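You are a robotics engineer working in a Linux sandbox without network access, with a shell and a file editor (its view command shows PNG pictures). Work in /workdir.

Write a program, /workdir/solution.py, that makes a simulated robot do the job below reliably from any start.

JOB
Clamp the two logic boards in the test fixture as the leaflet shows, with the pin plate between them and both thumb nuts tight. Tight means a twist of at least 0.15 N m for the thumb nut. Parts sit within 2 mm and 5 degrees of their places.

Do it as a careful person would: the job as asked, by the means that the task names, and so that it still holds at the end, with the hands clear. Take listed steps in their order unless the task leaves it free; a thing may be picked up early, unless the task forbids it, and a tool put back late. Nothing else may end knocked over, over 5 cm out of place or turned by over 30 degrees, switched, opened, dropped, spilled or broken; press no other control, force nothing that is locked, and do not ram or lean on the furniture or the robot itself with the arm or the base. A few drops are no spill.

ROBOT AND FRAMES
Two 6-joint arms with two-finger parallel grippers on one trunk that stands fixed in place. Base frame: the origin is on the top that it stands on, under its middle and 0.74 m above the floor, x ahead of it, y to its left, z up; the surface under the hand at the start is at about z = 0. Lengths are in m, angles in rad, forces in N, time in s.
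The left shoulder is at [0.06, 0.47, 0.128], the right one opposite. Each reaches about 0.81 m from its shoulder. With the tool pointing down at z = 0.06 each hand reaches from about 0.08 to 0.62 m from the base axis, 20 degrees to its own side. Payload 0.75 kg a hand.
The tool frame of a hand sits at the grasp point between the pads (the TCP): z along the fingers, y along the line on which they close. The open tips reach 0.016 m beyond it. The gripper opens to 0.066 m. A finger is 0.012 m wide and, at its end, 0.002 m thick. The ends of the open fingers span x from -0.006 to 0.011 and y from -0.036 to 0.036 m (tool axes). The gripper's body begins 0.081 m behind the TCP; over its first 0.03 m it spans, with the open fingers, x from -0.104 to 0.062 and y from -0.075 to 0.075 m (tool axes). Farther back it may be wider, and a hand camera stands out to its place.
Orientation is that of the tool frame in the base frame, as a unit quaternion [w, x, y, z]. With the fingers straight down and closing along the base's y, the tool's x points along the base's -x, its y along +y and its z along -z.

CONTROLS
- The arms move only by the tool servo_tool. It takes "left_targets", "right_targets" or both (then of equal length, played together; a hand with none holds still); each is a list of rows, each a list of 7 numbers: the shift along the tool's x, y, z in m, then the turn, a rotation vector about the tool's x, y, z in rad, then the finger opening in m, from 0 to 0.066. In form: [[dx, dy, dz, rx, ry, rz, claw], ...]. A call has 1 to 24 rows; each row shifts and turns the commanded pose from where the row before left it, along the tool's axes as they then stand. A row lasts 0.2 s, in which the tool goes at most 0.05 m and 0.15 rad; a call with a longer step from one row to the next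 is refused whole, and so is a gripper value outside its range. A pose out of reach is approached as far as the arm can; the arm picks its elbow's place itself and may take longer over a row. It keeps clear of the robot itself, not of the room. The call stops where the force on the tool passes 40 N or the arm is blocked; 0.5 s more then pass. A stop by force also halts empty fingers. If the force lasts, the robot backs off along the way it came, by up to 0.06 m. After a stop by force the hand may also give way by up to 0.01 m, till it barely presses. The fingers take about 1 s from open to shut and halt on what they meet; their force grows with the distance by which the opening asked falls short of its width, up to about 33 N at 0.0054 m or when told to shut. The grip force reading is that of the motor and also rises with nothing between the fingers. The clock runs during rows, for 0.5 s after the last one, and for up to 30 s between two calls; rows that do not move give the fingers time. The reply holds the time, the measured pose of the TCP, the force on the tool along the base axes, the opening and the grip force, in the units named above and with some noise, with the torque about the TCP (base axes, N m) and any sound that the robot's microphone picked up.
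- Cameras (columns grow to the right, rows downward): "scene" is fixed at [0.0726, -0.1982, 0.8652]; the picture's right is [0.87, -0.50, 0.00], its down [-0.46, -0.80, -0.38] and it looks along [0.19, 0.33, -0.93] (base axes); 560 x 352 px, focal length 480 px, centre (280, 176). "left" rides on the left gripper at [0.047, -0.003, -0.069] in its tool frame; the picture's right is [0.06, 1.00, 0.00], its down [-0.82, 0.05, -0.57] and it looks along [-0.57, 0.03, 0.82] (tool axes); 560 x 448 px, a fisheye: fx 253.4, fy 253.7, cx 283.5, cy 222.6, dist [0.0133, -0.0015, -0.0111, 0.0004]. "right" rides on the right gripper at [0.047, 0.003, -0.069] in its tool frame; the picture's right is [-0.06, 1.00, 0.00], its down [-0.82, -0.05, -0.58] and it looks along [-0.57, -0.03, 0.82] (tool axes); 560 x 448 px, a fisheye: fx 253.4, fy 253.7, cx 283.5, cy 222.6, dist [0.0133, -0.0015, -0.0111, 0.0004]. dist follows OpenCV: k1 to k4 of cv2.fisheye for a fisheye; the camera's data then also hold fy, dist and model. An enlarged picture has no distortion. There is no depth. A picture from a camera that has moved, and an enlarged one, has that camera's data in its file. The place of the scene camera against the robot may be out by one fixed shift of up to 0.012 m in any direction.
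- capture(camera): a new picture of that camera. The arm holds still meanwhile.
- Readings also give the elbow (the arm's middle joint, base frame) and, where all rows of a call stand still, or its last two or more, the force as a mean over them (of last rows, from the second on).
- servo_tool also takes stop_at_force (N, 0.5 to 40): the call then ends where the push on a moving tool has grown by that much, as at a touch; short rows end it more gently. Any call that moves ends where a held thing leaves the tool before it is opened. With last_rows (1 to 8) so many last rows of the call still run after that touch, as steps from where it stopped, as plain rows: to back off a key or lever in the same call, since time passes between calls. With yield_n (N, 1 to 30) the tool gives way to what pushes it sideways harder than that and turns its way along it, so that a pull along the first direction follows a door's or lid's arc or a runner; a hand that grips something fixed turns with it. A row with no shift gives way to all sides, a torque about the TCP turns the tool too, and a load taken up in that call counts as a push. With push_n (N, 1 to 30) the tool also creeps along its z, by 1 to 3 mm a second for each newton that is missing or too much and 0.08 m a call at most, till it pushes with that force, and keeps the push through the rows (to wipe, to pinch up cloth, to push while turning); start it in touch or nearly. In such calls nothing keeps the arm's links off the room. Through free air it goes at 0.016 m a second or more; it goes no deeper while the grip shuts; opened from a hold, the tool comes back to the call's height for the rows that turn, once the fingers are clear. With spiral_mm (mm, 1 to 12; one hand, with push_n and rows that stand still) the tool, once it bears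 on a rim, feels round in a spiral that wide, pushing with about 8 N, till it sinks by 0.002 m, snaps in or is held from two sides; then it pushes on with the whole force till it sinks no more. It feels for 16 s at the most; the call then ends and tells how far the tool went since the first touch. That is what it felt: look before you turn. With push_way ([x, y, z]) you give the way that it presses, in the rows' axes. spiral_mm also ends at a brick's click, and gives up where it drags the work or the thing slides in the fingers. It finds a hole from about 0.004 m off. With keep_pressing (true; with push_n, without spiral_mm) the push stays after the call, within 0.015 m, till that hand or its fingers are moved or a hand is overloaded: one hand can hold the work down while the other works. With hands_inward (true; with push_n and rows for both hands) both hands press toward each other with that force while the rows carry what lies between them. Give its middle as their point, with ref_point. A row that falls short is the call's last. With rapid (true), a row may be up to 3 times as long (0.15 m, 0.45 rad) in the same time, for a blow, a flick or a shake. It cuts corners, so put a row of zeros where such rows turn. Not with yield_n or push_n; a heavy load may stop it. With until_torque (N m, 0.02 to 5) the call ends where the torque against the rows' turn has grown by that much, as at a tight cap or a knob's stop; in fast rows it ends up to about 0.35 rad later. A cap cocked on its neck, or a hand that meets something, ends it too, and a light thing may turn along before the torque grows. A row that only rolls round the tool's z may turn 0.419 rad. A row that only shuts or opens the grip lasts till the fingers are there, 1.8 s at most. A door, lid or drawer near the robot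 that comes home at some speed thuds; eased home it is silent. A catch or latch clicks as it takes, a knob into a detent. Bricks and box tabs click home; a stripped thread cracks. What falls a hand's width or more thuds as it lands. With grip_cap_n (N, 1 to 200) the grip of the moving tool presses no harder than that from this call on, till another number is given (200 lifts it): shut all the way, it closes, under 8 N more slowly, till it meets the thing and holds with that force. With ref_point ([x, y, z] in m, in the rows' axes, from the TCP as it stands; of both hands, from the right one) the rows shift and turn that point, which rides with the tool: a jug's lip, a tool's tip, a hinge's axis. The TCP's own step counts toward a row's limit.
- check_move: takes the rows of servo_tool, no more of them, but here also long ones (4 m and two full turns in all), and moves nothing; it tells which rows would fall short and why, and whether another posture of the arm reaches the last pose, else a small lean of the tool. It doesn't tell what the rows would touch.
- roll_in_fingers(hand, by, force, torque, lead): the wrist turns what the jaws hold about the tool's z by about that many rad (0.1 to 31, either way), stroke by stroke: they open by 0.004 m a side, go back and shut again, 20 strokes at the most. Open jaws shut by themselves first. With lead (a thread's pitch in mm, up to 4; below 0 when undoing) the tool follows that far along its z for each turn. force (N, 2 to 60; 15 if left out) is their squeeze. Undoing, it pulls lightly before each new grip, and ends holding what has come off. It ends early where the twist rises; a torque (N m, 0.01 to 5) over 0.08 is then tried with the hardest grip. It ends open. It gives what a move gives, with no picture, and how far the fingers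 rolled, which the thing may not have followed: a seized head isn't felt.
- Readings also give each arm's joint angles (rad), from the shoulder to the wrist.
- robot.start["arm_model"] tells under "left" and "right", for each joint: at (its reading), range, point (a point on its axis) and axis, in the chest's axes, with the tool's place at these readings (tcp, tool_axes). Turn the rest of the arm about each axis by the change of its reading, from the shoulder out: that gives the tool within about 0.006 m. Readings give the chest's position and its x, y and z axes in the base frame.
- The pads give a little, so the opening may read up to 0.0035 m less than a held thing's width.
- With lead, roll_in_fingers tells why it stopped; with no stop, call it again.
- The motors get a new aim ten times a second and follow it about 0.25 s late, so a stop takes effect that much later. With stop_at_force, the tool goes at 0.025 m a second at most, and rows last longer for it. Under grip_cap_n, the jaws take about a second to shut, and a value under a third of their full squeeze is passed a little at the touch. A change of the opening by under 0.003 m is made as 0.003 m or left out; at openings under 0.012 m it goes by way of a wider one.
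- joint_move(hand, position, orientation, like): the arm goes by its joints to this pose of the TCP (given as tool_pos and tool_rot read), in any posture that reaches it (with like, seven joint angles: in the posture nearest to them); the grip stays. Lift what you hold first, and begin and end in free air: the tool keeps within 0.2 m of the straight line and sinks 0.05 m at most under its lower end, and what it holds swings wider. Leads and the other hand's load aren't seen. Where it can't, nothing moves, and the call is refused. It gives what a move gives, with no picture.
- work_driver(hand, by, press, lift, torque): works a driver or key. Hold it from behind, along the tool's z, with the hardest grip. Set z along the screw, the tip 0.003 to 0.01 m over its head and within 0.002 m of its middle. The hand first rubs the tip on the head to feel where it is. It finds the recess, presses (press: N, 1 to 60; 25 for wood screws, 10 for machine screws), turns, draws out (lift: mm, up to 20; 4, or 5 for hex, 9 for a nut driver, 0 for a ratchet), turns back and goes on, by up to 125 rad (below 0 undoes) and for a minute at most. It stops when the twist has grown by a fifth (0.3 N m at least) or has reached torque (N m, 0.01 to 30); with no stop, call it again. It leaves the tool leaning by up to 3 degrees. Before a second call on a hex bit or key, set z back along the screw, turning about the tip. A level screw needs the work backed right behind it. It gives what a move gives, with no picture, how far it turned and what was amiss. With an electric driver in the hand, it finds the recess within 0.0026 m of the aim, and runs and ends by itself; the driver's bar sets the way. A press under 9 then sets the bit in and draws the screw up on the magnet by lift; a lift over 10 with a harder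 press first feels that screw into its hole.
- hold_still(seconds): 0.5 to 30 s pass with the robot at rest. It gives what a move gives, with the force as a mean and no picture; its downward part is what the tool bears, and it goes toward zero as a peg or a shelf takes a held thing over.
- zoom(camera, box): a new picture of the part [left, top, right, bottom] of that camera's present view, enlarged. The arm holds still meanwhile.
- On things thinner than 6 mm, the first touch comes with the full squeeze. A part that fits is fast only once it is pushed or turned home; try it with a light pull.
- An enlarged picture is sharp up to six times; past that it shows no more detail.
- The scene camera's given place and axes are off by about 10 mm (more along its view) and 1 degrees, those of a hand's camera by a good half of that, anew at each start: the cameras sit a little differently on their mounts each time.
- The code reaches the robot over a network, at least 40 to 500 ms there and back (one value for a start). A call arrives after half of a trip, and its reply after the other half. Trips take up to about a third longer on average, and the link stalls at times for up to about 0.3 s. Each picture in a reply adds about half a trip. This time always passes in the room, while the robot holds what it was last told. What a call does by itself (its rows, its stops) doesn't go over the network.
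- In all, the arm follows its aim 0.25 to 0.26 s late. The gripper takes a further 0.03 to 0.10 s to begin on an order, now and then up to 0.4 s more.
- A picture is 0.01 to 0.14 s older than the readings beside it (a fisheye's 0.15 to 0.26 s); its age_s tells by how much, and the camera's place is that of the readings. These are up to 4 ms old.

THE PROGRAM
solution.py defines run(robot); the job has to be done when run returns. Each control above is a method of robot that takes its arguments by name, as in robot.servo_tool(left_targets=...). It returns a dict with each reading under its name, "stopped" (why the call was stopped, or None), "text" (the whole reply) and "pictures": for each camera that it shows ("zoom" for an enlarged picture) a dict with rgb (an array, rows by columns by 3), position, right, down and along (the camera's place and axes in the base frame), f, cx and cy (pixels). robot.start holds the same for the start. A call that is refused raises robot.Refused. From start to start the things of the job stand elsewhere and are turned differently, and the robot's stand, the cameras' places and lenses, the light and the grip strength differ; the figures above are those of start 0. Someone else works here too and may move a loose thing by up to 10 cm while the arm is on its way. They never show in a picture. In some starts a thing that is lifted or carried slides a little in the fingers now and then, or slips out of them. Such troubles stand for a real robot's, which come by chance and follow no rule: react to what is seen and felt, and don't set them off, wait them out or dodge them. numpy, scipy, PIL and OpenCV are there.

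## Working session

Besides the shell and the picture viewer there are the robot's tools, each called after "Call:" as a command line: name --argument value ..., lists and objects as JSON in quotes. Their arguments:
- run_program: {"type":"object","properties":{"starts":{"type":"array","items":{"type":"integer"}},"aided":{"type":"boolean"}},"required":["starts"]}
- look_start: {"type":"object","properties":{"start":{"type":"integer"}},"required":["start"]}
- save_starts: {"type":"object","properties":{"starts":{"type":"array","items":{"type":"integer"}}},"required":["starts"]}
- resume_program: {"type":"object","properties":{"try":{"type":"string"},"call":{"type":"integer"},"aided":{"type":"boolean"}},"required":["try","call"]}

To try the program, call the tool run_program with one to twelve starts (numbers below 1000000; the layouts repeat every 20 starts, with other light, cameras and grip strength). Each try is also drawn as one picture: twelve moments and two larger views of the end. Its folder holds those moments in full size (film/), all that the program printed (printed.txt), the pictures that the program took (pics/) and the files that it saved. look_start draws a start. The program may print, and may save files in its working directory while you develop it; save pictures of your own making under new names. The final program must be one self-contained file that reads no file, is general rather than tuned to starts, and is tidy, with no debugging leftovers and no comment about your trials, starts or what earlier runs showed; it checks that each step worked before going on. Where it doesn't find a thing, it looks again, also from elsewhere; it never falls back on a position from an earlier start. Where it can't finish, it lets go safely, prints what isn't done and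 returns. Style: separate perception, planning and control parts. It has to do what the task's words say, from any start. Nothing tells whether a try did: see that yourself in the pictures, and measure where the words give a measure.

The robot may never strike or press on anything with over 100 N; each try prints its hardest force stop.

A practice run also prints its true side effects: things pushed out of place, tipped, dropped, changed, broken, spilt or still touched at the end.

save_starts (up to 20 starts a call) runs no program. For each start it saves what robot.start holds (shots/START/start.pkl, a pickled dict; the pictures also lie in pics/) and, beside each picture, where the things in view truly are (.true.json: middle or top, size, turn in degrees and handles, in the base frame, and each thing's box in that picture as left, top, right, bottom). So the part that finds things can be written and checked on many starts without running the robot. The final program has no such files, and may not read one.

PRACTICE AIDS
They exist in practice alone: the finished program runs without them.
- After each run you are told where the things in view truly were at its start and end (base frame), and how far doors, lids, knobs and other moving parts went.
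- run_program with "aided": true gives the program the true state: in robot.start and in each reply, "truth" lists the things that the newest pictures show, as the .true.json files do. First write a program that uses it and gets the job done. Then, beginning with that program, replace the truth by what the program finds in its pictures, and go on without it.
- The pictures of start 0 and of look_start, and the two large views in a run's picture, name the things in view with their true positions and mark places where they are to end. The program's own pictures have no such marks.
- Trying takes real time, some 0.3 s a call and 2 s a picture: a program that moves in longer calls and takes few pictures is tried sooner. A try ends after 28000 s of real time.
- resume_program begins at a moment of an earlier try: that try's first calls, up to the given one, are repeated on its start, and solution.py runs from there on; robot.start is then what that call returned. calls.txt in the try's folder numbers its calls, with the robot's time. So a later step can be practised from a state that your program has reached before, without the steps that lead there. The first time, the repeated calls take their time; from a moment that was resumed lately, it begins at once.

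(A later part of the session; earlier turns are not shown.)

```bash
cd /workdir && ls runs/058_start103009/pics | grep png | tr '\n' ' ' | cut -c1-2600; echo; awk '{printf "%s:%s:%s ", $1,$2,substr($4,1,2)}' runs/058_start103009/calls.txt | cut -c1900-7400; cat src/35_bench.py
```

```text
000_left.png 000_right.png 000_scene.png 005_right.png 006_zoom.png 007_zoom.png 008_zoom.png 009_zoom.png 010_zoom.png 011_zoom.png 012_zoom.png 013_zoom.png 016_zoom.png 020_left.png 021_zoom.png 022_zoom.png 025_zoom.png 027_zoom.png 029_zoom.png 032_zoom.png 042_zoom.png 047_zoom.png 048_zoom.png 054_zoom.png 055_zoom.png 057_zoom.png 058_zoom.png 061_zoom.png 062_zoom.png 064_zoom.png 065_zoom.png 067_zoom.png 068_zoom.png 073_zoom.png 074_zoom.png 080_zoom.png 082_zoom.png 084_zoom.png 096_zoom.png 101_zoom.png 102_zoom.png 105_zoom.png 106_zoom.png 108_zoom.png 109_zoom.png 111_zoom.png 112_zoom.png 114_zoom.png 115_zoom.png 120_zoom.png 121_zoom.png 126_zoom.png 128_zoom.png 130_zoom.png 140_zoom.png 146_zoom.png 147_zoom.png 154_zoom.png 155_zoom.png 157_zoom.png 158_zoom.png 162_zoom.png 163_zoom.png 168_zoom.png 170_zoom.png 173_zoom.png 185_zoom.png 190_zoom.png 191_zoom.png 198_zoom.png 199_zoom.png 205_zoom.png 206_zoom.png 208_zoom.png 209_zoom.png 211_zoom.png 212_zoom.png 214_zoom.png 215_zoom.png 220_zoom.png 221_zoom.png 227_zoom.png 229_zoom.png 231_zoom.png 244_zoom.png 249_zoom.png 250_zoom.png 253_zoom.png 254_zoom.png 256_zoom.png 257_zoom.png 265_zoom.png 276_zoom.png 286_zoom.png 311_zoom.png 339_zoom.png 368_zoom.png 393_zoom.png 406_zoom.png 413_zoom.png 414_zoom.png 415_zoom.png 418_zoom.png 425_zoom.png 429_zoom.png 430_zoom.png 431_zoom.png 435_zoom.png 442_zoom.png 446_zoom.png 447_zoom.png 448_zoom.png 451_zoom.png 459_zoom.png 463_zoom.png 464_zoom.png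 465_zoom.png 468_zoom.png 479_zoom.png 483_zoom.png 484_zoom.png 485_zoom.png 488_zoom.png 495_zoom.png 501_zoom.png 502_zoom.png 503_zoom.png 506_zoom.png 514_zoom.png 523_zoom.png 532_zoom.png 540_zoom.png 561_zoom.png 563_zoom.png 574_zoom.png 578_zoom.png 579_zoom.png 581_zoom.png 582_zoom.png 584_zoom.png 585_zoom.png 593_zoom.png 602_zoom.png 613_zoom.png 639_zoom.png 665_zoom.png 692_zoom.png 717_zoom.png 730_zoom.png 743_zoom.png 

:se 164:176.5:zo 165:176.6:zo 166:178.1:se 167:179.0:se 168:180.0:se 169:181.0:se 170:182.0:se 171:182.9:se 172:183.0:zo 173:183.1:zo 174:184.1:se 175:185.1:se 176:186.1:se 177:187.1:se 178:187.1:zo 179:187.2:zo 180:188.7:se 181:188.8:zo 182:188.9:zo 183:190.3:se 184:190.3:zo 185:190.4:zo 186:191.7:se 187:191.8:zo 188:191.9:zo 189:193.5:se 190:195.0:se 191:196.0:se 192:196.0:zo 193:196.1:zo 194:197.4:se 195:202.4:se 196:207.8:se 197:209.9:se 198:210.0:zo 199:214.1:se 200:214.2:zo 201:216.6:se 202:216.7:zo 203:218.1:se 204:219.3:se 205:220.4:se 206:221.4:se 207:222.6:se 208:223.6:se 209:224.5:se 210:225.5:se 211:226.5:se 212:227.4:se 213:228.8:se 214:228.9:zo 215:230.9:se 216:236.4:se 217:237.6:se 218:237.6:zo 219:237.9:zo 220:239.5:se 221:240.5:se 222:240.6:zo 223:240.7:zo 224:242.2:se 225:242.2:zo 226:242.3:zo 227:245.0:se 228:247.5:se 229:250.1:se 230:252.7:se 231:253.6:se 232:256.8:se 233:256.9:zo 234:258.1:se 235:259.1:se 236:261.6:se 237:264.2:se 238:266.8:se 239:269.3:se 240:270.3:se 241:273.5:se 242:273.5:zo 243:274.7:se 244:276.1:se 245:278.7:se 246:281.3:se 247:283.8:se 248:286.4:se 249:287.4:se 250:290.5:se 251:290.6:zo 252:291.8:se 253:292.7:se 254:293.8:se 255:294.7:se 256:295.9:se 257:296.9:se 258:297.9:se 259:299.1:se 260:300.2:se 261:301.2:se 262:302.2:se 263:303.2:se 264:304.2:se 265:305.1:se 266:306.1:se 267:307.1:se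 268:308.1:se 269:309.1:se 270:310.2:se 271:311.1:se 272:312.1:se 273:313.1:se 274:316.2:se 275:316.3:zo 276:317.4:se 277:318.4:se 278:319.4:se 279:320.3:se 280:321.3:se 281:322.3:se 282:323.2:se 283:324.2:se 284:325.2:se 285:326.1:se 286:327.1:se 287:328.1:se 288:329.0:se 289:330.0:se 290:330.9:se 291:332.0:se 292:333.0:se 293:333.9:se 294:334.9:se 295:335.9:se 296:336.9:se 297:337.8:se 298:338.8:se 299:339.8:se 300:343.1:se 301:343.2:zo 302:344.4:se 303:345.4:se 304:346.4:se 305:347.3:se 306:348.3:se 307:349.2:se 308:350.2:se 309:351.2:se 310:352.1:se 311:353.1:se 312:354.1:se 313:355.0:se 314:356.0:se 315:357.0:se 316:358.0:se 317:359.0:se 318:359.9:se 319:360.9:se 320:361.9:se 321:362.8:se 322:363.8:se 323:364.8:se 324:365.7:se 325:366.7:se 326:367.6:se 327:368.6:se 328:371.8:se 329:371.8:zo 330:373.0:se 331:373.9:se 332:374.9:se 333:375.9:se 334:376.8:se 335:377.8:se 336:378.8:se 337:379.7:se 338:380.7:se 339:381.7:se 340:382.6:se 341:383.6:se 342:384.6:se 343:385.5:se 344:386.6:se 345:387.6:se 346:388.5:se 347:389.5:se 348:390.4:se 349:391.4:se 350:392.4:se 351:393.3:se 352:396.8:se 353:396.8:zo 354:397.9:se 355:398.9:se 356:399.9:se 357:400.9:se 358:401.9:se 359:402.9:se 360:403.9:se 361:405.0:se 362:405.8:se 363:406.7:se 364:408.3:se 365:408.3:zo 366:409.5:se 367:410.7:se 368:412.0:se 369:417.7:se 370:419.9:se 371:419.9:zo 372:420.2:zo 373:420.4:zo 374:421.5:se 375:423.5:se 376:423.5:zo 377:425.5:se 378:426.4:se 379:427.4:se 380:428.2:se 381:429.1:se 382:430.0:se 383:430.1:zo 384:431.6:se 385:437.2:se 386:439.4:se 387:439.4:zo 388:439.6:zo 389:439.9:zo 390:441.0:se 391:442.9:se 392:443.0:zo 393:445.0:se 394:445.9:se 395:447.1:se 396:447.9:se 397:448.8:se 398:449.6:se 399:449.6:zo 400:451.2:se 401:456.8:se 402:459.0:se 403:459.1:zo 404:459.3:zo 405:459.6:zo 406:460.7:se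 407:462.8:se 408:462.9:zo 409:464.9:se 410:465.9:se 411:466.9:se 412:467.7:se 413:468.6:se 414:469.4:se 415:469.5:zo 416:471.1:se 417:476.6:se 418:478.8:se 419:478.9:zo 420:479.3:zo 421:479.5:zo 422:480.6:se 423:482.6:se 424:482.6:zo 425:484.5:se 426:485.5:se 427:486.4:se 428:487.4:se 429:488.4:se 430:489.4:se 431:490.2:se 432:491.2:se 433:491.9:se 434:492.0:zo 435:493.6:se 436:499.1:se 437:501.3:se 438:501.3:zo 439:501.7:zo 440:502.0:zo 441:503.1:se 442:505.0:se 443:505.1:zo 444:507.3:se 445:508.2:se 446:509.2:se 447:510.0:se 448:510.9:se 449:511.7:se 450:511.7:zo 451:513.3:se 452:518.9:se 453:523.6:se 454:528.0:se 455:528.0:zo 456:528.2:zo 457:528.3:zo 458:529.4:se 459:531.3:se 460:531.4:zo 461:533.1:se 462:534.1:se 463:535.1:se 464:536.0:se 465:536.8:se 466:537.8:se 467:538.6:se 468:538.7:zo 469:539.7:se 470:540.7:se 471:541.6:se 472:542.6:se 473:543.5:se 474:544.2:se 475:545.2:se 476:546.1:se 477:546.2:zo 478:547.2:se 479:548.2:se 480:548.9:se 481:549.8:se 482:550.6:se 483:551.5:se 484:552.3:se 485:552.4:zo 486:553.4:se 487:554.3:se 488:555.2:se 489:556.0:se 490:556.7:se 491:557.7:se 492:558.5:se 493:558.5:zo 494:559.5:se 495:560.5:se 496:561.2:se 497:562.0:se 498:562.8:se 499:563.5:se 500:564.3:se 501:565.1:se 502:565.8:se 503:566.8:se 504:567.7:se 505:568.4:se 506:569.2:se 507:570.0:se 508:570.7:se 509:571.7:se 510:573.2:se 511:578.7:se 512:581.0:se 513:581.0:zo 514:583.3:se 515:583.4:zo 516:585.1:se 517:586.2:se 518:587.2:se 519:588.4:se 520:589.4:se 521:590.3:se 522:591.3:se 523:592.2:se 524:593.2:se 525:594.4:se 526:594.4:zo 527:596.4:se 528:601.8:se 529:605.2:se 530:605.2:zo 531:605.4:zo 532:607.0:se 533:607.1:zo 534:607.2:zo 535:608.6:se 536:608.7:zo 537:608.8:zo 538:611.5:se 539:614.0:se 540:616.6:se 541:619.2:se 542:620.1:se 543:623.3:se 544:623.3:zo 545:624.4:se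 546:625.3:se 547:627.9:se 548:630.5:se 549:633.0:se 550:635.6:se 551:636.5:se 552:639.7:se 553:639.8:zo 554:640.8:se 555:641.8:se 556:642.7:se 557:645.3:se 558:647.9:se 559:650.4:se 560:653.1:se 561:654.0:se 562:657.2:se 563:657.2:zo 564:658.3:se 565:659.2:se 566:660.2:se 567:661.2:se 568:662.1:se 569:663.1:se 570:664.1:se 571:665.0:se 572:666.2:se 573:667.1:se 574:668.3:se 575:669.3:se 576:670.4:se 577:671.4:se 578:672.3:se 579:673.4:se 580:674.4:se 581:675.5:se 582:676.7:se 583:677.7:se 584:678.6:se 585:679.7:se 586:680.6:s
# ======================================================================================
# The bench: looking for things and keeping track of them
# ======================================================================================

BENCH = ((0.0, 0.58), (-0.44, 0.44))
# Places of the left hand, each with the angle by which it looks back toward the trunk.
VANTAGES = ((0.26, 0.10, 0.29, 0), (0.22, 0.16, 0.22, 25), (0.32, 0.22, 0.20, 15), (0.27, 0.0, 0.19, 15),
            (0.33, 0.12, 0.27, 0), (0.13, 0.12, 0.20, 10))
PARKING = (0.34, 0.33, 0.25, 0)
FIXTURE_CORNERS = np.array([(x * 64 * MM, y * 38 * MM, DECK) for x, y in product((-1, 1), repeat=2)])
FINGER_SPACE = np.array(list(product((-20, 20), (-48, 48), (-20, 20)))) * MM
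WANTED = {GREEN: 1, PLATE: 1, BLUE: 1, BAR: 1, NUT: 2}


class Bench:
    """What is known of the things. One hand at a time works over them; the other is parked."""

    def __init__(self, hands):
        self.hands = hands
        self.active = None
        self.loose = []         # things that lie about, in the map of the hand that saw them last
        self.placed = []        # things that are in place, in the fixture's frame
        self.pads = {}          # where each flat part was first taken from, in the fixture's frame

    def use(self, hand):
        if self.active not in (None, hand):
            self.active.travel(self.active.own_side(*PARKING))
        self.active = hand

    def lying(self, part):
        return [thing for thing in self.loose if thing.part.name == part.name]

    def lacking(self, part):
        return WANTED[part] - len(self.lying(part)) - sum(thing.part is part for thing in self.placed)

    def note_pad(self, thing):
        """Remembers the pad that a flat part leaves behind."""
        if thing.part.name != NUT.name:
            self.pads.setdefault(thing.part, inverse(self.active.fixture) @ thing.frame)

    def obstacles(self):
        return self.loose + [Thing(pad_for(part), self.active.fixture @ frame) for part, frame in self.pads.items()]

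    def vantages(self, hand):
        """Takes a hand from one overview to the next."""
        self.use(hand)
        for place in VANTAGES:
            hand.opening = FULL_OPENING
            hand.travel(hand.own_side(*place))
            yield hand.look()

    def survey(self, hand):
        """Finds where the hand's camera sits, the fixture and the loose parts."""
        for view in self.vantages(hand):
            fingers = find_tool(hand.look(transform(hand.tool, FINGER_SPACE)), hand.mount, hand.width)
            if fingers.holds():
                hand.mount = fingers.frame
                if self._find_fixture(hand, view):
                    self._note_parts(hand, view)
                    if self._study_fixture(hand):
                        return
        raise Trouble(f'the {hand.side} hand does not see the fixture')

    def search(self, part):
        """Looks round until at least one loose part of this kind is known."""
        for hand in sorted(self.hands, key=lambda hand: hand is not self.active):
            if not self.lying(part):
                for view in self.vantages(hand):
                    self._note_parts(hand, view)
                    if self.lying(part):
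                        break
        if not self.lying(part):
            raise Trouble(f'the {part.name} is nowhere to be seen')

    def search_fixture(self, hand):
        """Finds the fixture anew, and passes on to the other hand how it has moved."""
        before = hand.fixture
        if not any(self._find_fixture(hand, view) for view in self.vantages(hand)):
            raise Trouble('the fixture is nowhere to be seen')
        if apart(before, hand.fixture) > 12 * MM:
            for other in self.hands:
                if other is not hand:
                    other.fixture = other.fixture @ inverse(before) @ hand.fixture

    def _find_fixture(self, hand, view):
        """Finds the fixture in an overview, by its block or by the flat part that lies on top."""
        top = topmost(self.placed) or BLOCK
        height = hand.ground + top.seat
        for patch in spot(view, inverse(hand.camera) @ flat(z=height), top, BENCH)[:6]:
            close = hand.look(transform(raised(patch, hand.ground), 1.2 * FIXTURE_CORNERS))
            guess = inverse(hand.camera) @ raised(patch, height)
            if top is BLOCK:
                fit = acquire_fixture(close, guess)
            else:
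                fit = find_part(close, top, guess)
                if fit is None:
                    continue
                frame = facing(top, hand.camera @ fit.frame, hand.fixture) @ flat(z=-top.seat)
                fit = track_fixture(close, hand.lettering, inverse(hand.camera) @ frame, self.placed, 1 * DEG)
            if fit.holds(30):
                hand.level_by(fit.frame)
                return True
        return False

    def _study_fixture(self, hand):
        """Measures the bare fixture from where the hand will work, and learns its lettering."""
        over = hand.fixture @ flat(z=TRAVEL_HEIGHT - TIP_REACH + 4 * MM)
        grip, _, _ = min(ways_to_place(hand, GREEN, [flat()]), key=lambda way: strain(hand, [over @ way[0]]) + way[2])
        hand.travel(over @ grip)
        view = hand.look(transform(hand.fixture, FIXTURE_CORNERS))
        guess = inverse(hand.camera) @ hand.fixture
        for patch in spot(view, guess, BLOCK, ((-0.06, 0.06), (-0.05, 0.05))):
            fit = acquire_fixture(view, guess @ patch)
            if fit.holds():
                hand.level_by(fit.frame)
                hand.lettering = Lettering(view, fit.frame)
                return True
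        return False

    def _note_parts(self, hand, view):
        height = hand.ground + 6 * MM
        for part in filter(self.lacking, WANTED):
            patches = spot(view, inverse(hand.camera) @ flat(z=height), part, BENCH)
            patches.sort(key=lambda patch: patch[0, 3] > hand.fixture[0, 3] + WORK_DEPTH + 20 * MM)
            for guess in [raised(patch, height) for patch in patches[:7]] + self._propped(hand, view, part):
                if self.lacking(part) and not self._is_known(hand, part, guess):
                    thing = self.identify(hand, part, guess)
                    if thing is not None and not self._is_known(hand, part, thing.frame):
                        self.loose.append(thing)

    def _propped(self, hand, view, part):
        """The rough poses in which a flat part that has left its pad seems to lean on the fixture."""
        if part not in self.pads:
            return []
        plane = raised(hand.fixture, 12 * MM)
        patches = spot(view, inverse(hand.camera) @ plane, part, ((-0.16, 0.16), (-0.13, 0.13)), on_edge=True)
        return [frame for frame in (propped_at(plane @ patch, hand.fixture) for patch in patches) if frame is not None]

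    def _is_known(self, hand, part, frame):
        known = [thing.frame for thing in self.lying(part)]
        known += [hand.fixture @ thing.frame for thing in self.placed if thing.part is part]
        return any(apart(frame, other) < 22 * MM for other in known)

    def identify(self, hand, part, guess):
        """A part of this kind that lies at about this place, or None. Far ahead, a drawing could pass for one."""
        view, level = hand.look(transform(guess, hull(part, 16 * MM))), inverse(hand.camera) @ levelled(guess)
        front = hand.fixture[0, 3] + WORK_DEPTH
        if part is NUT and guess[0, 3] < front + 40 * MM:
            part, fit = find_nut(view, level)
        else:
            fit = find_part(view, part, level)
        if fit is not None:
            frame = facing(part, hand.camera @ fit.frame, guess)
            if frame[0, 3] > front:
                share, height, tilt = 0.85, 12 * MM, 10 * DEG
            else:
                share, height, tilt = 0.65, (80 if apart(frame, hand.fixture) < 100 * MM else 32) * MM, 60 * DEG
            if fit.share > share and -25 * MM < frame[2, 3] - hand.ground < height and tilt_of(frame) < tilt:
                return Thing(part, frame)
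        return next((Thing(part, frame) for frame in self._propped(hand, view, part)), None)

    @staticmethod
    def follow(hand, part, frame):
        """Measures a part whose pose is nearly known."""
        fit = fit_part(hand.look(transform(frame, hull(part, 8 * MM))), part, [inverse(hand.camera) @ frame])
        if not fit.holds():
            raise Trouble(f'lost sight of the {part.name}')
        return hand.camera @ fit.frame

    def sight(self, hand, part, frame):
        """Measures a part that is on or over the fixture, and the fixture from the same place."""
        seen = inverse(hand.camera) @ self.follow(hand, part, frame)
        view = hand.look(transform(hand.fixture, FIXTURE_CORNERS))
        view.hide(transform(seen, hull(part, 0.5 * MM)))
        fit = track_fixture(view, hand.lettering, inverse(hand.camera) @ hand.fixture, self.placed, hand.lean_doubt)
        just_measured = np.linalg.norm(gap(hand.levelled_at, hand.reading)[:3]) < 40 * MM
        if fit.holds(25):
            hand.level_by(fit.frame)
        elif fit.in_view > 40 or not just_measured:
            raise FixtureLost('lost sight of the fixture')
        return hand.camera @ seen
```

```bash
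cd /workdir && python3 - <<'E'
import cv2,numpy as np
ks=[265,276,286,311,339,368,393,406,413,414,415,418,425,429,431,435,442,451,459,468,479,488,495,501,506,514,523,532]
out=[]
for k in ks:
    o=cv2.resize(cv2.imread(f'runs/058_start103009/pics/{k:03d}_zoom.png'),(220,220),interpolation=cv2.INTER_AREA);cv2.putText(o,str(k),(3,14),0,.5,(0,255,255));out.append(o)
cv2.imwrite('pics/a.png',np.vstack([np.hstack(out[i:i+7]) for i in range(0,len(out),7)]))
E
cat src/30_control.py
```

```text
# ======================================================================================
# Control: one arm with its gripper and its camera
# ======================================================================================

FULL_OPENING = 0.066
MAX_ROWS = 24
ROW_RESOLUTION = np.repeat([0.1 * MM, 0.01 * DEG], 3)
CONTACT = 6.5       # N; more than the joints' friction shows of itself in the upward force


class Arm:
    """Moves an arm by its readings, making up for the sag and the friction of its joints.

    A joint only follows once its aim trails or leads by some slack (the two rows below).
    The slack grows with the load, and is refined from where each free move ends.
    """
    SLACK = np.array([(-2.2, 0, -2.5, -2.5, -3, -3.5), (2.2, -3, -2, 2.5, 3, 3.5)]) * 1e-3
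    SLACK_PER_REACH = np.array([(0, -63, -33, 0, 0, 0), (0, 0, 0, 0, 0, 0)]) * 1e-3
    STICKING = np.array([0.8, 2.0, 1.5, 1.5, 1.5, 2.0]) * 1e-3

    def __init__(self, robot, side):
        self.robot, self.side = robot, side
        self.chain = Chain(robot.start, side)
        self.slack = self.SLACK.copy()
        self.opening = FULL_OPENING
        self.sinking_force = 0.0        # the upward force reading while sinking through free air
        self._read(robot.start)
        self.command, self.command_known = self.reading, False

    def _call(self, control, **arguments):
        try:
            return getattr(self.robot, control)(**arguments)
        except self.robot.Refused as refusal:
            self.command, self.command_known = self.reading, False
            raise Trouble(f'{control} was refused: {refusal}') from refusal

    def _read(self, reply):
        w, x, y, z = reply[self.side + '_tool_rot']
        self.reading = pose(Rotation.from_quat([x, y, z, w]).as_matrix(), reply[self.side + '_tool_pos'])
        angles = np.array(reply[self.side + '_joint angles'])[self.chain.used]
        joints = self.chain.follow(self.reading, angles)
        self.joints = angles if joints is None else joints
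        self.width = reply[self.side + '_grip_width']
        self.force = np.array(reply[self.side + '_ft_force'])
        self.twist = -self.reading[:3, 2] @ reply[self.side + '_moment']

    @property
    def wrist(self):
        """How far the last joint is rolled about the tool's z."""
        return self.joints[5] * np.sign(self.chain.axes[5] @ self.chain.tool[:3, 2])

    @property
    def pressing(self):
        """The force with which the tool bears on what is under it."""
        return self.force[2] - self.sinking_force

    @property
    def blocked(self):
        return self.force[2] > CONTACT

    def _aim(self, joints, ways=0.0):
        """The pose to command so that the joints come to these angles, each from its way (-1 to 1)."""
        reach = np.linalg.norm(self.chain.forward(joints)[0][:2, 3] - self.chain.shoulder[:2])
        trail, lead = self.slack + reach * self.SLACK_PER_REACH
        return self.chain.forward(joints + (lead + trail) / 2 + ways * np.maximum(lead - trail, 0) / 2)[0]

    def _servo(self, rows, **options):
        """Plays rows. If they fall short, as they do next to the trunk, the arm backs away from it and up."""
        reply = self._call('servo_tool', **{self.side + '_targets': rows}, **options)
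        self._read(reply)
        if any(name.startswith(self.side + ' hand out of reach') for name in reply):
            away = np.r_[self.reading[:2, 3] / np.hypot(*self.reading[:2, 3]), 1.5] * 3 * MM
            rows = [[*(self.reading[:3, :3].T @ away).tolist(), 0, 0, 0, self.opening]] * 3
            self._read(self._call('servo_tool', **{self.side + '_targets': rows}))
            return 'fell short'
        return reply['stopped']

    def _play(self, aims):
        """Leads the commanded pose through these poses, one row each."""
        for first in range(0, len(aims), MAX_ROWS):
            rows, command = [], self.command
            for aim in aims[first:first + MAX_ROWS]:
                step = np.round(difference(command, aim) / ROW_RESOLUTION) * ROW_RESOLUTION
                command = command @ nudge(step)
                rows.append([*step.tolist(), self.opening])
            stopped = self._servo(rows)
            self.command = command
            if stopped:
                self.command, self.command_known = self.reading, False
                raise Trouble(f'the {self.side} arm {stopped}')

    def go(self, target, stride=25 * MM, free=True):
        """One straight move to a pose; `free` if nothing is meant to be touched on the way."""
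        steps = [self.joints] + self.chain.path(self.joints, target, stride)
        ways = np.clip((np.array(steps[1:]) - ([steps[0]] + steps[:-2])) / self.STICKING, -1, 1)
        sinks = target[2, 3] < self.reading[2, 3] - 5 * MM
        self._play([self._aim(joints, way) for joints, way in zip(steps, [ways[min(1, len(ways) - 1)], *ways])])
        if free and self.command_known and not self.blocked:
            miss = np.clip(steps[-1] - self.joints, -0.012, 0.012)
            self.slack += 0.3 * miss * np.array([1 - ways[-1], 1 + ways[-1]]) / 2
            self.slack = np.clip(self.slack, self.SLACK - 0.02, self.SLACK + 0.02)
            if sinks:
                self.sinking_force = min(self.force[2], 2.5)

    def set_opening(self, opening):
        """Moves the fingers while the arm rests where it is."""
        self.opening = float(opening)
        self._play([self._aim(self.joints)] * 2)

    def roll(self, angle, pitch=0.0):
        """Turns the wrist, and follows a thread of this pitch."""
        count = int(abs(angle) / (0.14 if pitch else 0.41)) + 1
        turns = np.linspace(0, angle, count + 1)[1:]
        self._play([self.command @ flat(z=pitch * turn / (2 * np.pi), yaw=turn) for turn in turns])

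    def wipe(self, shift, force):
        """Draws the tool along by a shift (base axes) while it presses with this force, unless it is held up."""
        count = min(int(np.linalg.norm(shift) / (2.5 * MM)) + 1, MAX_ROWS)
        rows = [[*(self.reading[:3, :3].T @ shift / count).tolist(), 0, 0, 0, self.opening]] * count
        self._servo(rows, push_n=force, stop_at_force=18)
        self.command, self.command_known = self.reading, False

    def twists_over(self, limit):
        """Whether the twist is over a limit in this reading and in the next."""
        if self.twist > limit:
            self.roll(0)
        return self.twist > limit

    def jump(self, target):
        """Goes to a pose by the joints, after which the commanded pose is known exactly."""
        joints = self.chain.solve(target)
        if joints is None:
            raise Trouble('a pose is out of reach')
        aim, like = self._aim(joints), np.zeros(7)
        like[self.chain.used] = joints
        x, y, z, w = Rotation.from_matrix(aim[:3, :3]).as_quat().tolist()
        reply = self._call('joint_move', hand=self.side, position=aim[:3, 3].tolist(), orientation=[w, x, y, z],
                           like=like.tolist())
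        self._read(reply)
        self.command, self.command_known = (self.reading, False) if reply['stopped'] else (aim, True)


class Hand(Arm):
    """An arm with its camera, and its own map of where the fixture is.

    The tool truly leans a few degrees from its reading. The map's poses have that taken out.
    """

    def __init__(self, robot, side):
        super().__init__(robot, side)
        picture = robot.start['pictures'][side]
        self.gain = colour_gain(picture['rgb'])
        self.lens = View(picture, self.gain)
        self.mount = inverse(self.lens.given) @ self.reading      # the tool in the camera's frame
        self.lean = np.eye(3)
        self.levelled_at = self.reading
        self.fixture = None
        self.lettering = None

    @property
    def tool(self):
        return pose(self.lean @ self.reading[:3, :3], self.reading[:3, 3])

    @property
    def camera(self):
        return self.tool @ inverse(self.mount)

    @property
    def ground(self):
        return 0.0 if self.fixture is None else self.fixture[2, 3]

    @property
    def lean_doubt(self):
        """How much the lean may have changed with the arm's posture since it was measured."""
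        change = gap(self.levelled_at, self.reading)
        return (0.1 + 3 * np.linalg.norm(change[:3]) + 0.4 * np.linalg.norm(change[3:])) * DEG

    def as_read(self, tool):
        return pose(self.lean.T @ tool[:3, :3], tool[:3, 3])

    def own_side(self, x, y, z, pitch):
        """The tool's pose at a place that is given for the left hand, pitched by so many degrees."""
        return tilted(flat(x, y * np.sign(self.chain.shoulder[1]), z, np.pi) @ POINTING_DOWN, (0, pitch), 0)

    def look(self, points=None):
        """A picture, enlarged round these points of the map if there are any."""
        if points is None:
            picture = self._call('capture', camera=self.side)['pictures'][self.side]
        else:
            box = self.lens.box_round(transform(inverse(self.camera), points))
            picture = self._call('zoom', camera=self.side, box=box)['pictures']['zoom']
        view = View(picture, self.gain)
        hide_fingers(view, self.mount, self.width)
        return view

    def level_by(self, seen):
        """Takes the fixture, given in the camera's frame, as the measure of what is level."""
        up = (self.camera @ seen)[:3, 2]
        self.lean = rotation(np.cross(up, (0, 0, 1))) @ self.lean
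        self.levelled_at = self.reading
        self.fixture = levelled(self.camera @ seen)

    def move(self, tool, **options):
        self.go(self.as_read(tool), **options)

    def lift(self, height):
        """Draws the tool straight up, from where it may touch something."""
        self.move(raised(self.tool, height), stride=8 * MM, free=False)

    def lower(self, tool):
        """Goes along the tool's z to a nearby pose in short steps. Tells whether it met nothing."""
        way = max((inverse(self.tool) @ tool)[2, 3], 0)
        for rest in np.linspace(way, 0, round(way / (3.5 * MM)) + 1)[1:]:
            self.move(tool @ flat(z=-rest), stride=3 * MM, free=False)
            if self.blocked:
                return False
        return True

    def rise(self):
        """Goes straight up until it is over everything on the bench."""
        missing = self.ground + TRAVEL_HEIGHT - self.tool[2, 3]
        if missing > 6 * MM:
            self.go(self.chain.within_reach(raised(self.reading, missing)), stride=12 * MM)
        if not self.command_known:
            self.jump(self.reading)

    def travel(self, tool):
        """Goes to a pose over the top of everything on the bench, more gently with something in the fingers."""
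        self.rise()
        missing = self.ground + TRAVEL_HEIGHT - tool[2, 3]
        self.move(raised(tool, max(missing, 0)), stride=(25 if self.opening else 14) * MM)
        if missing > 6 * MM:
            self.move(tool, stride=12 * MM)

    def settle(self, tool, sideways, upward, free=True):
        """Goes to a nearby pose and corrects until it is reached about this closely, or something is met."""
        for ease in np.r_[np.ones(5), np.linspace(1.1, 2, 7)]:
            miss = gap(self.tool, tool)
            if max(np.hypot(*miss[:2]) / sideways, abs(miss[2]) / upward, np.abs(miss[3:]).max() / (0.6 * DEG)) < ease:
                return
            self.move(raised(tool, -miss[2]) if abs(miss[2]) < upward / 2 else tool, stride=8 * MM, free=free)
            if self.blocked:
                return
```

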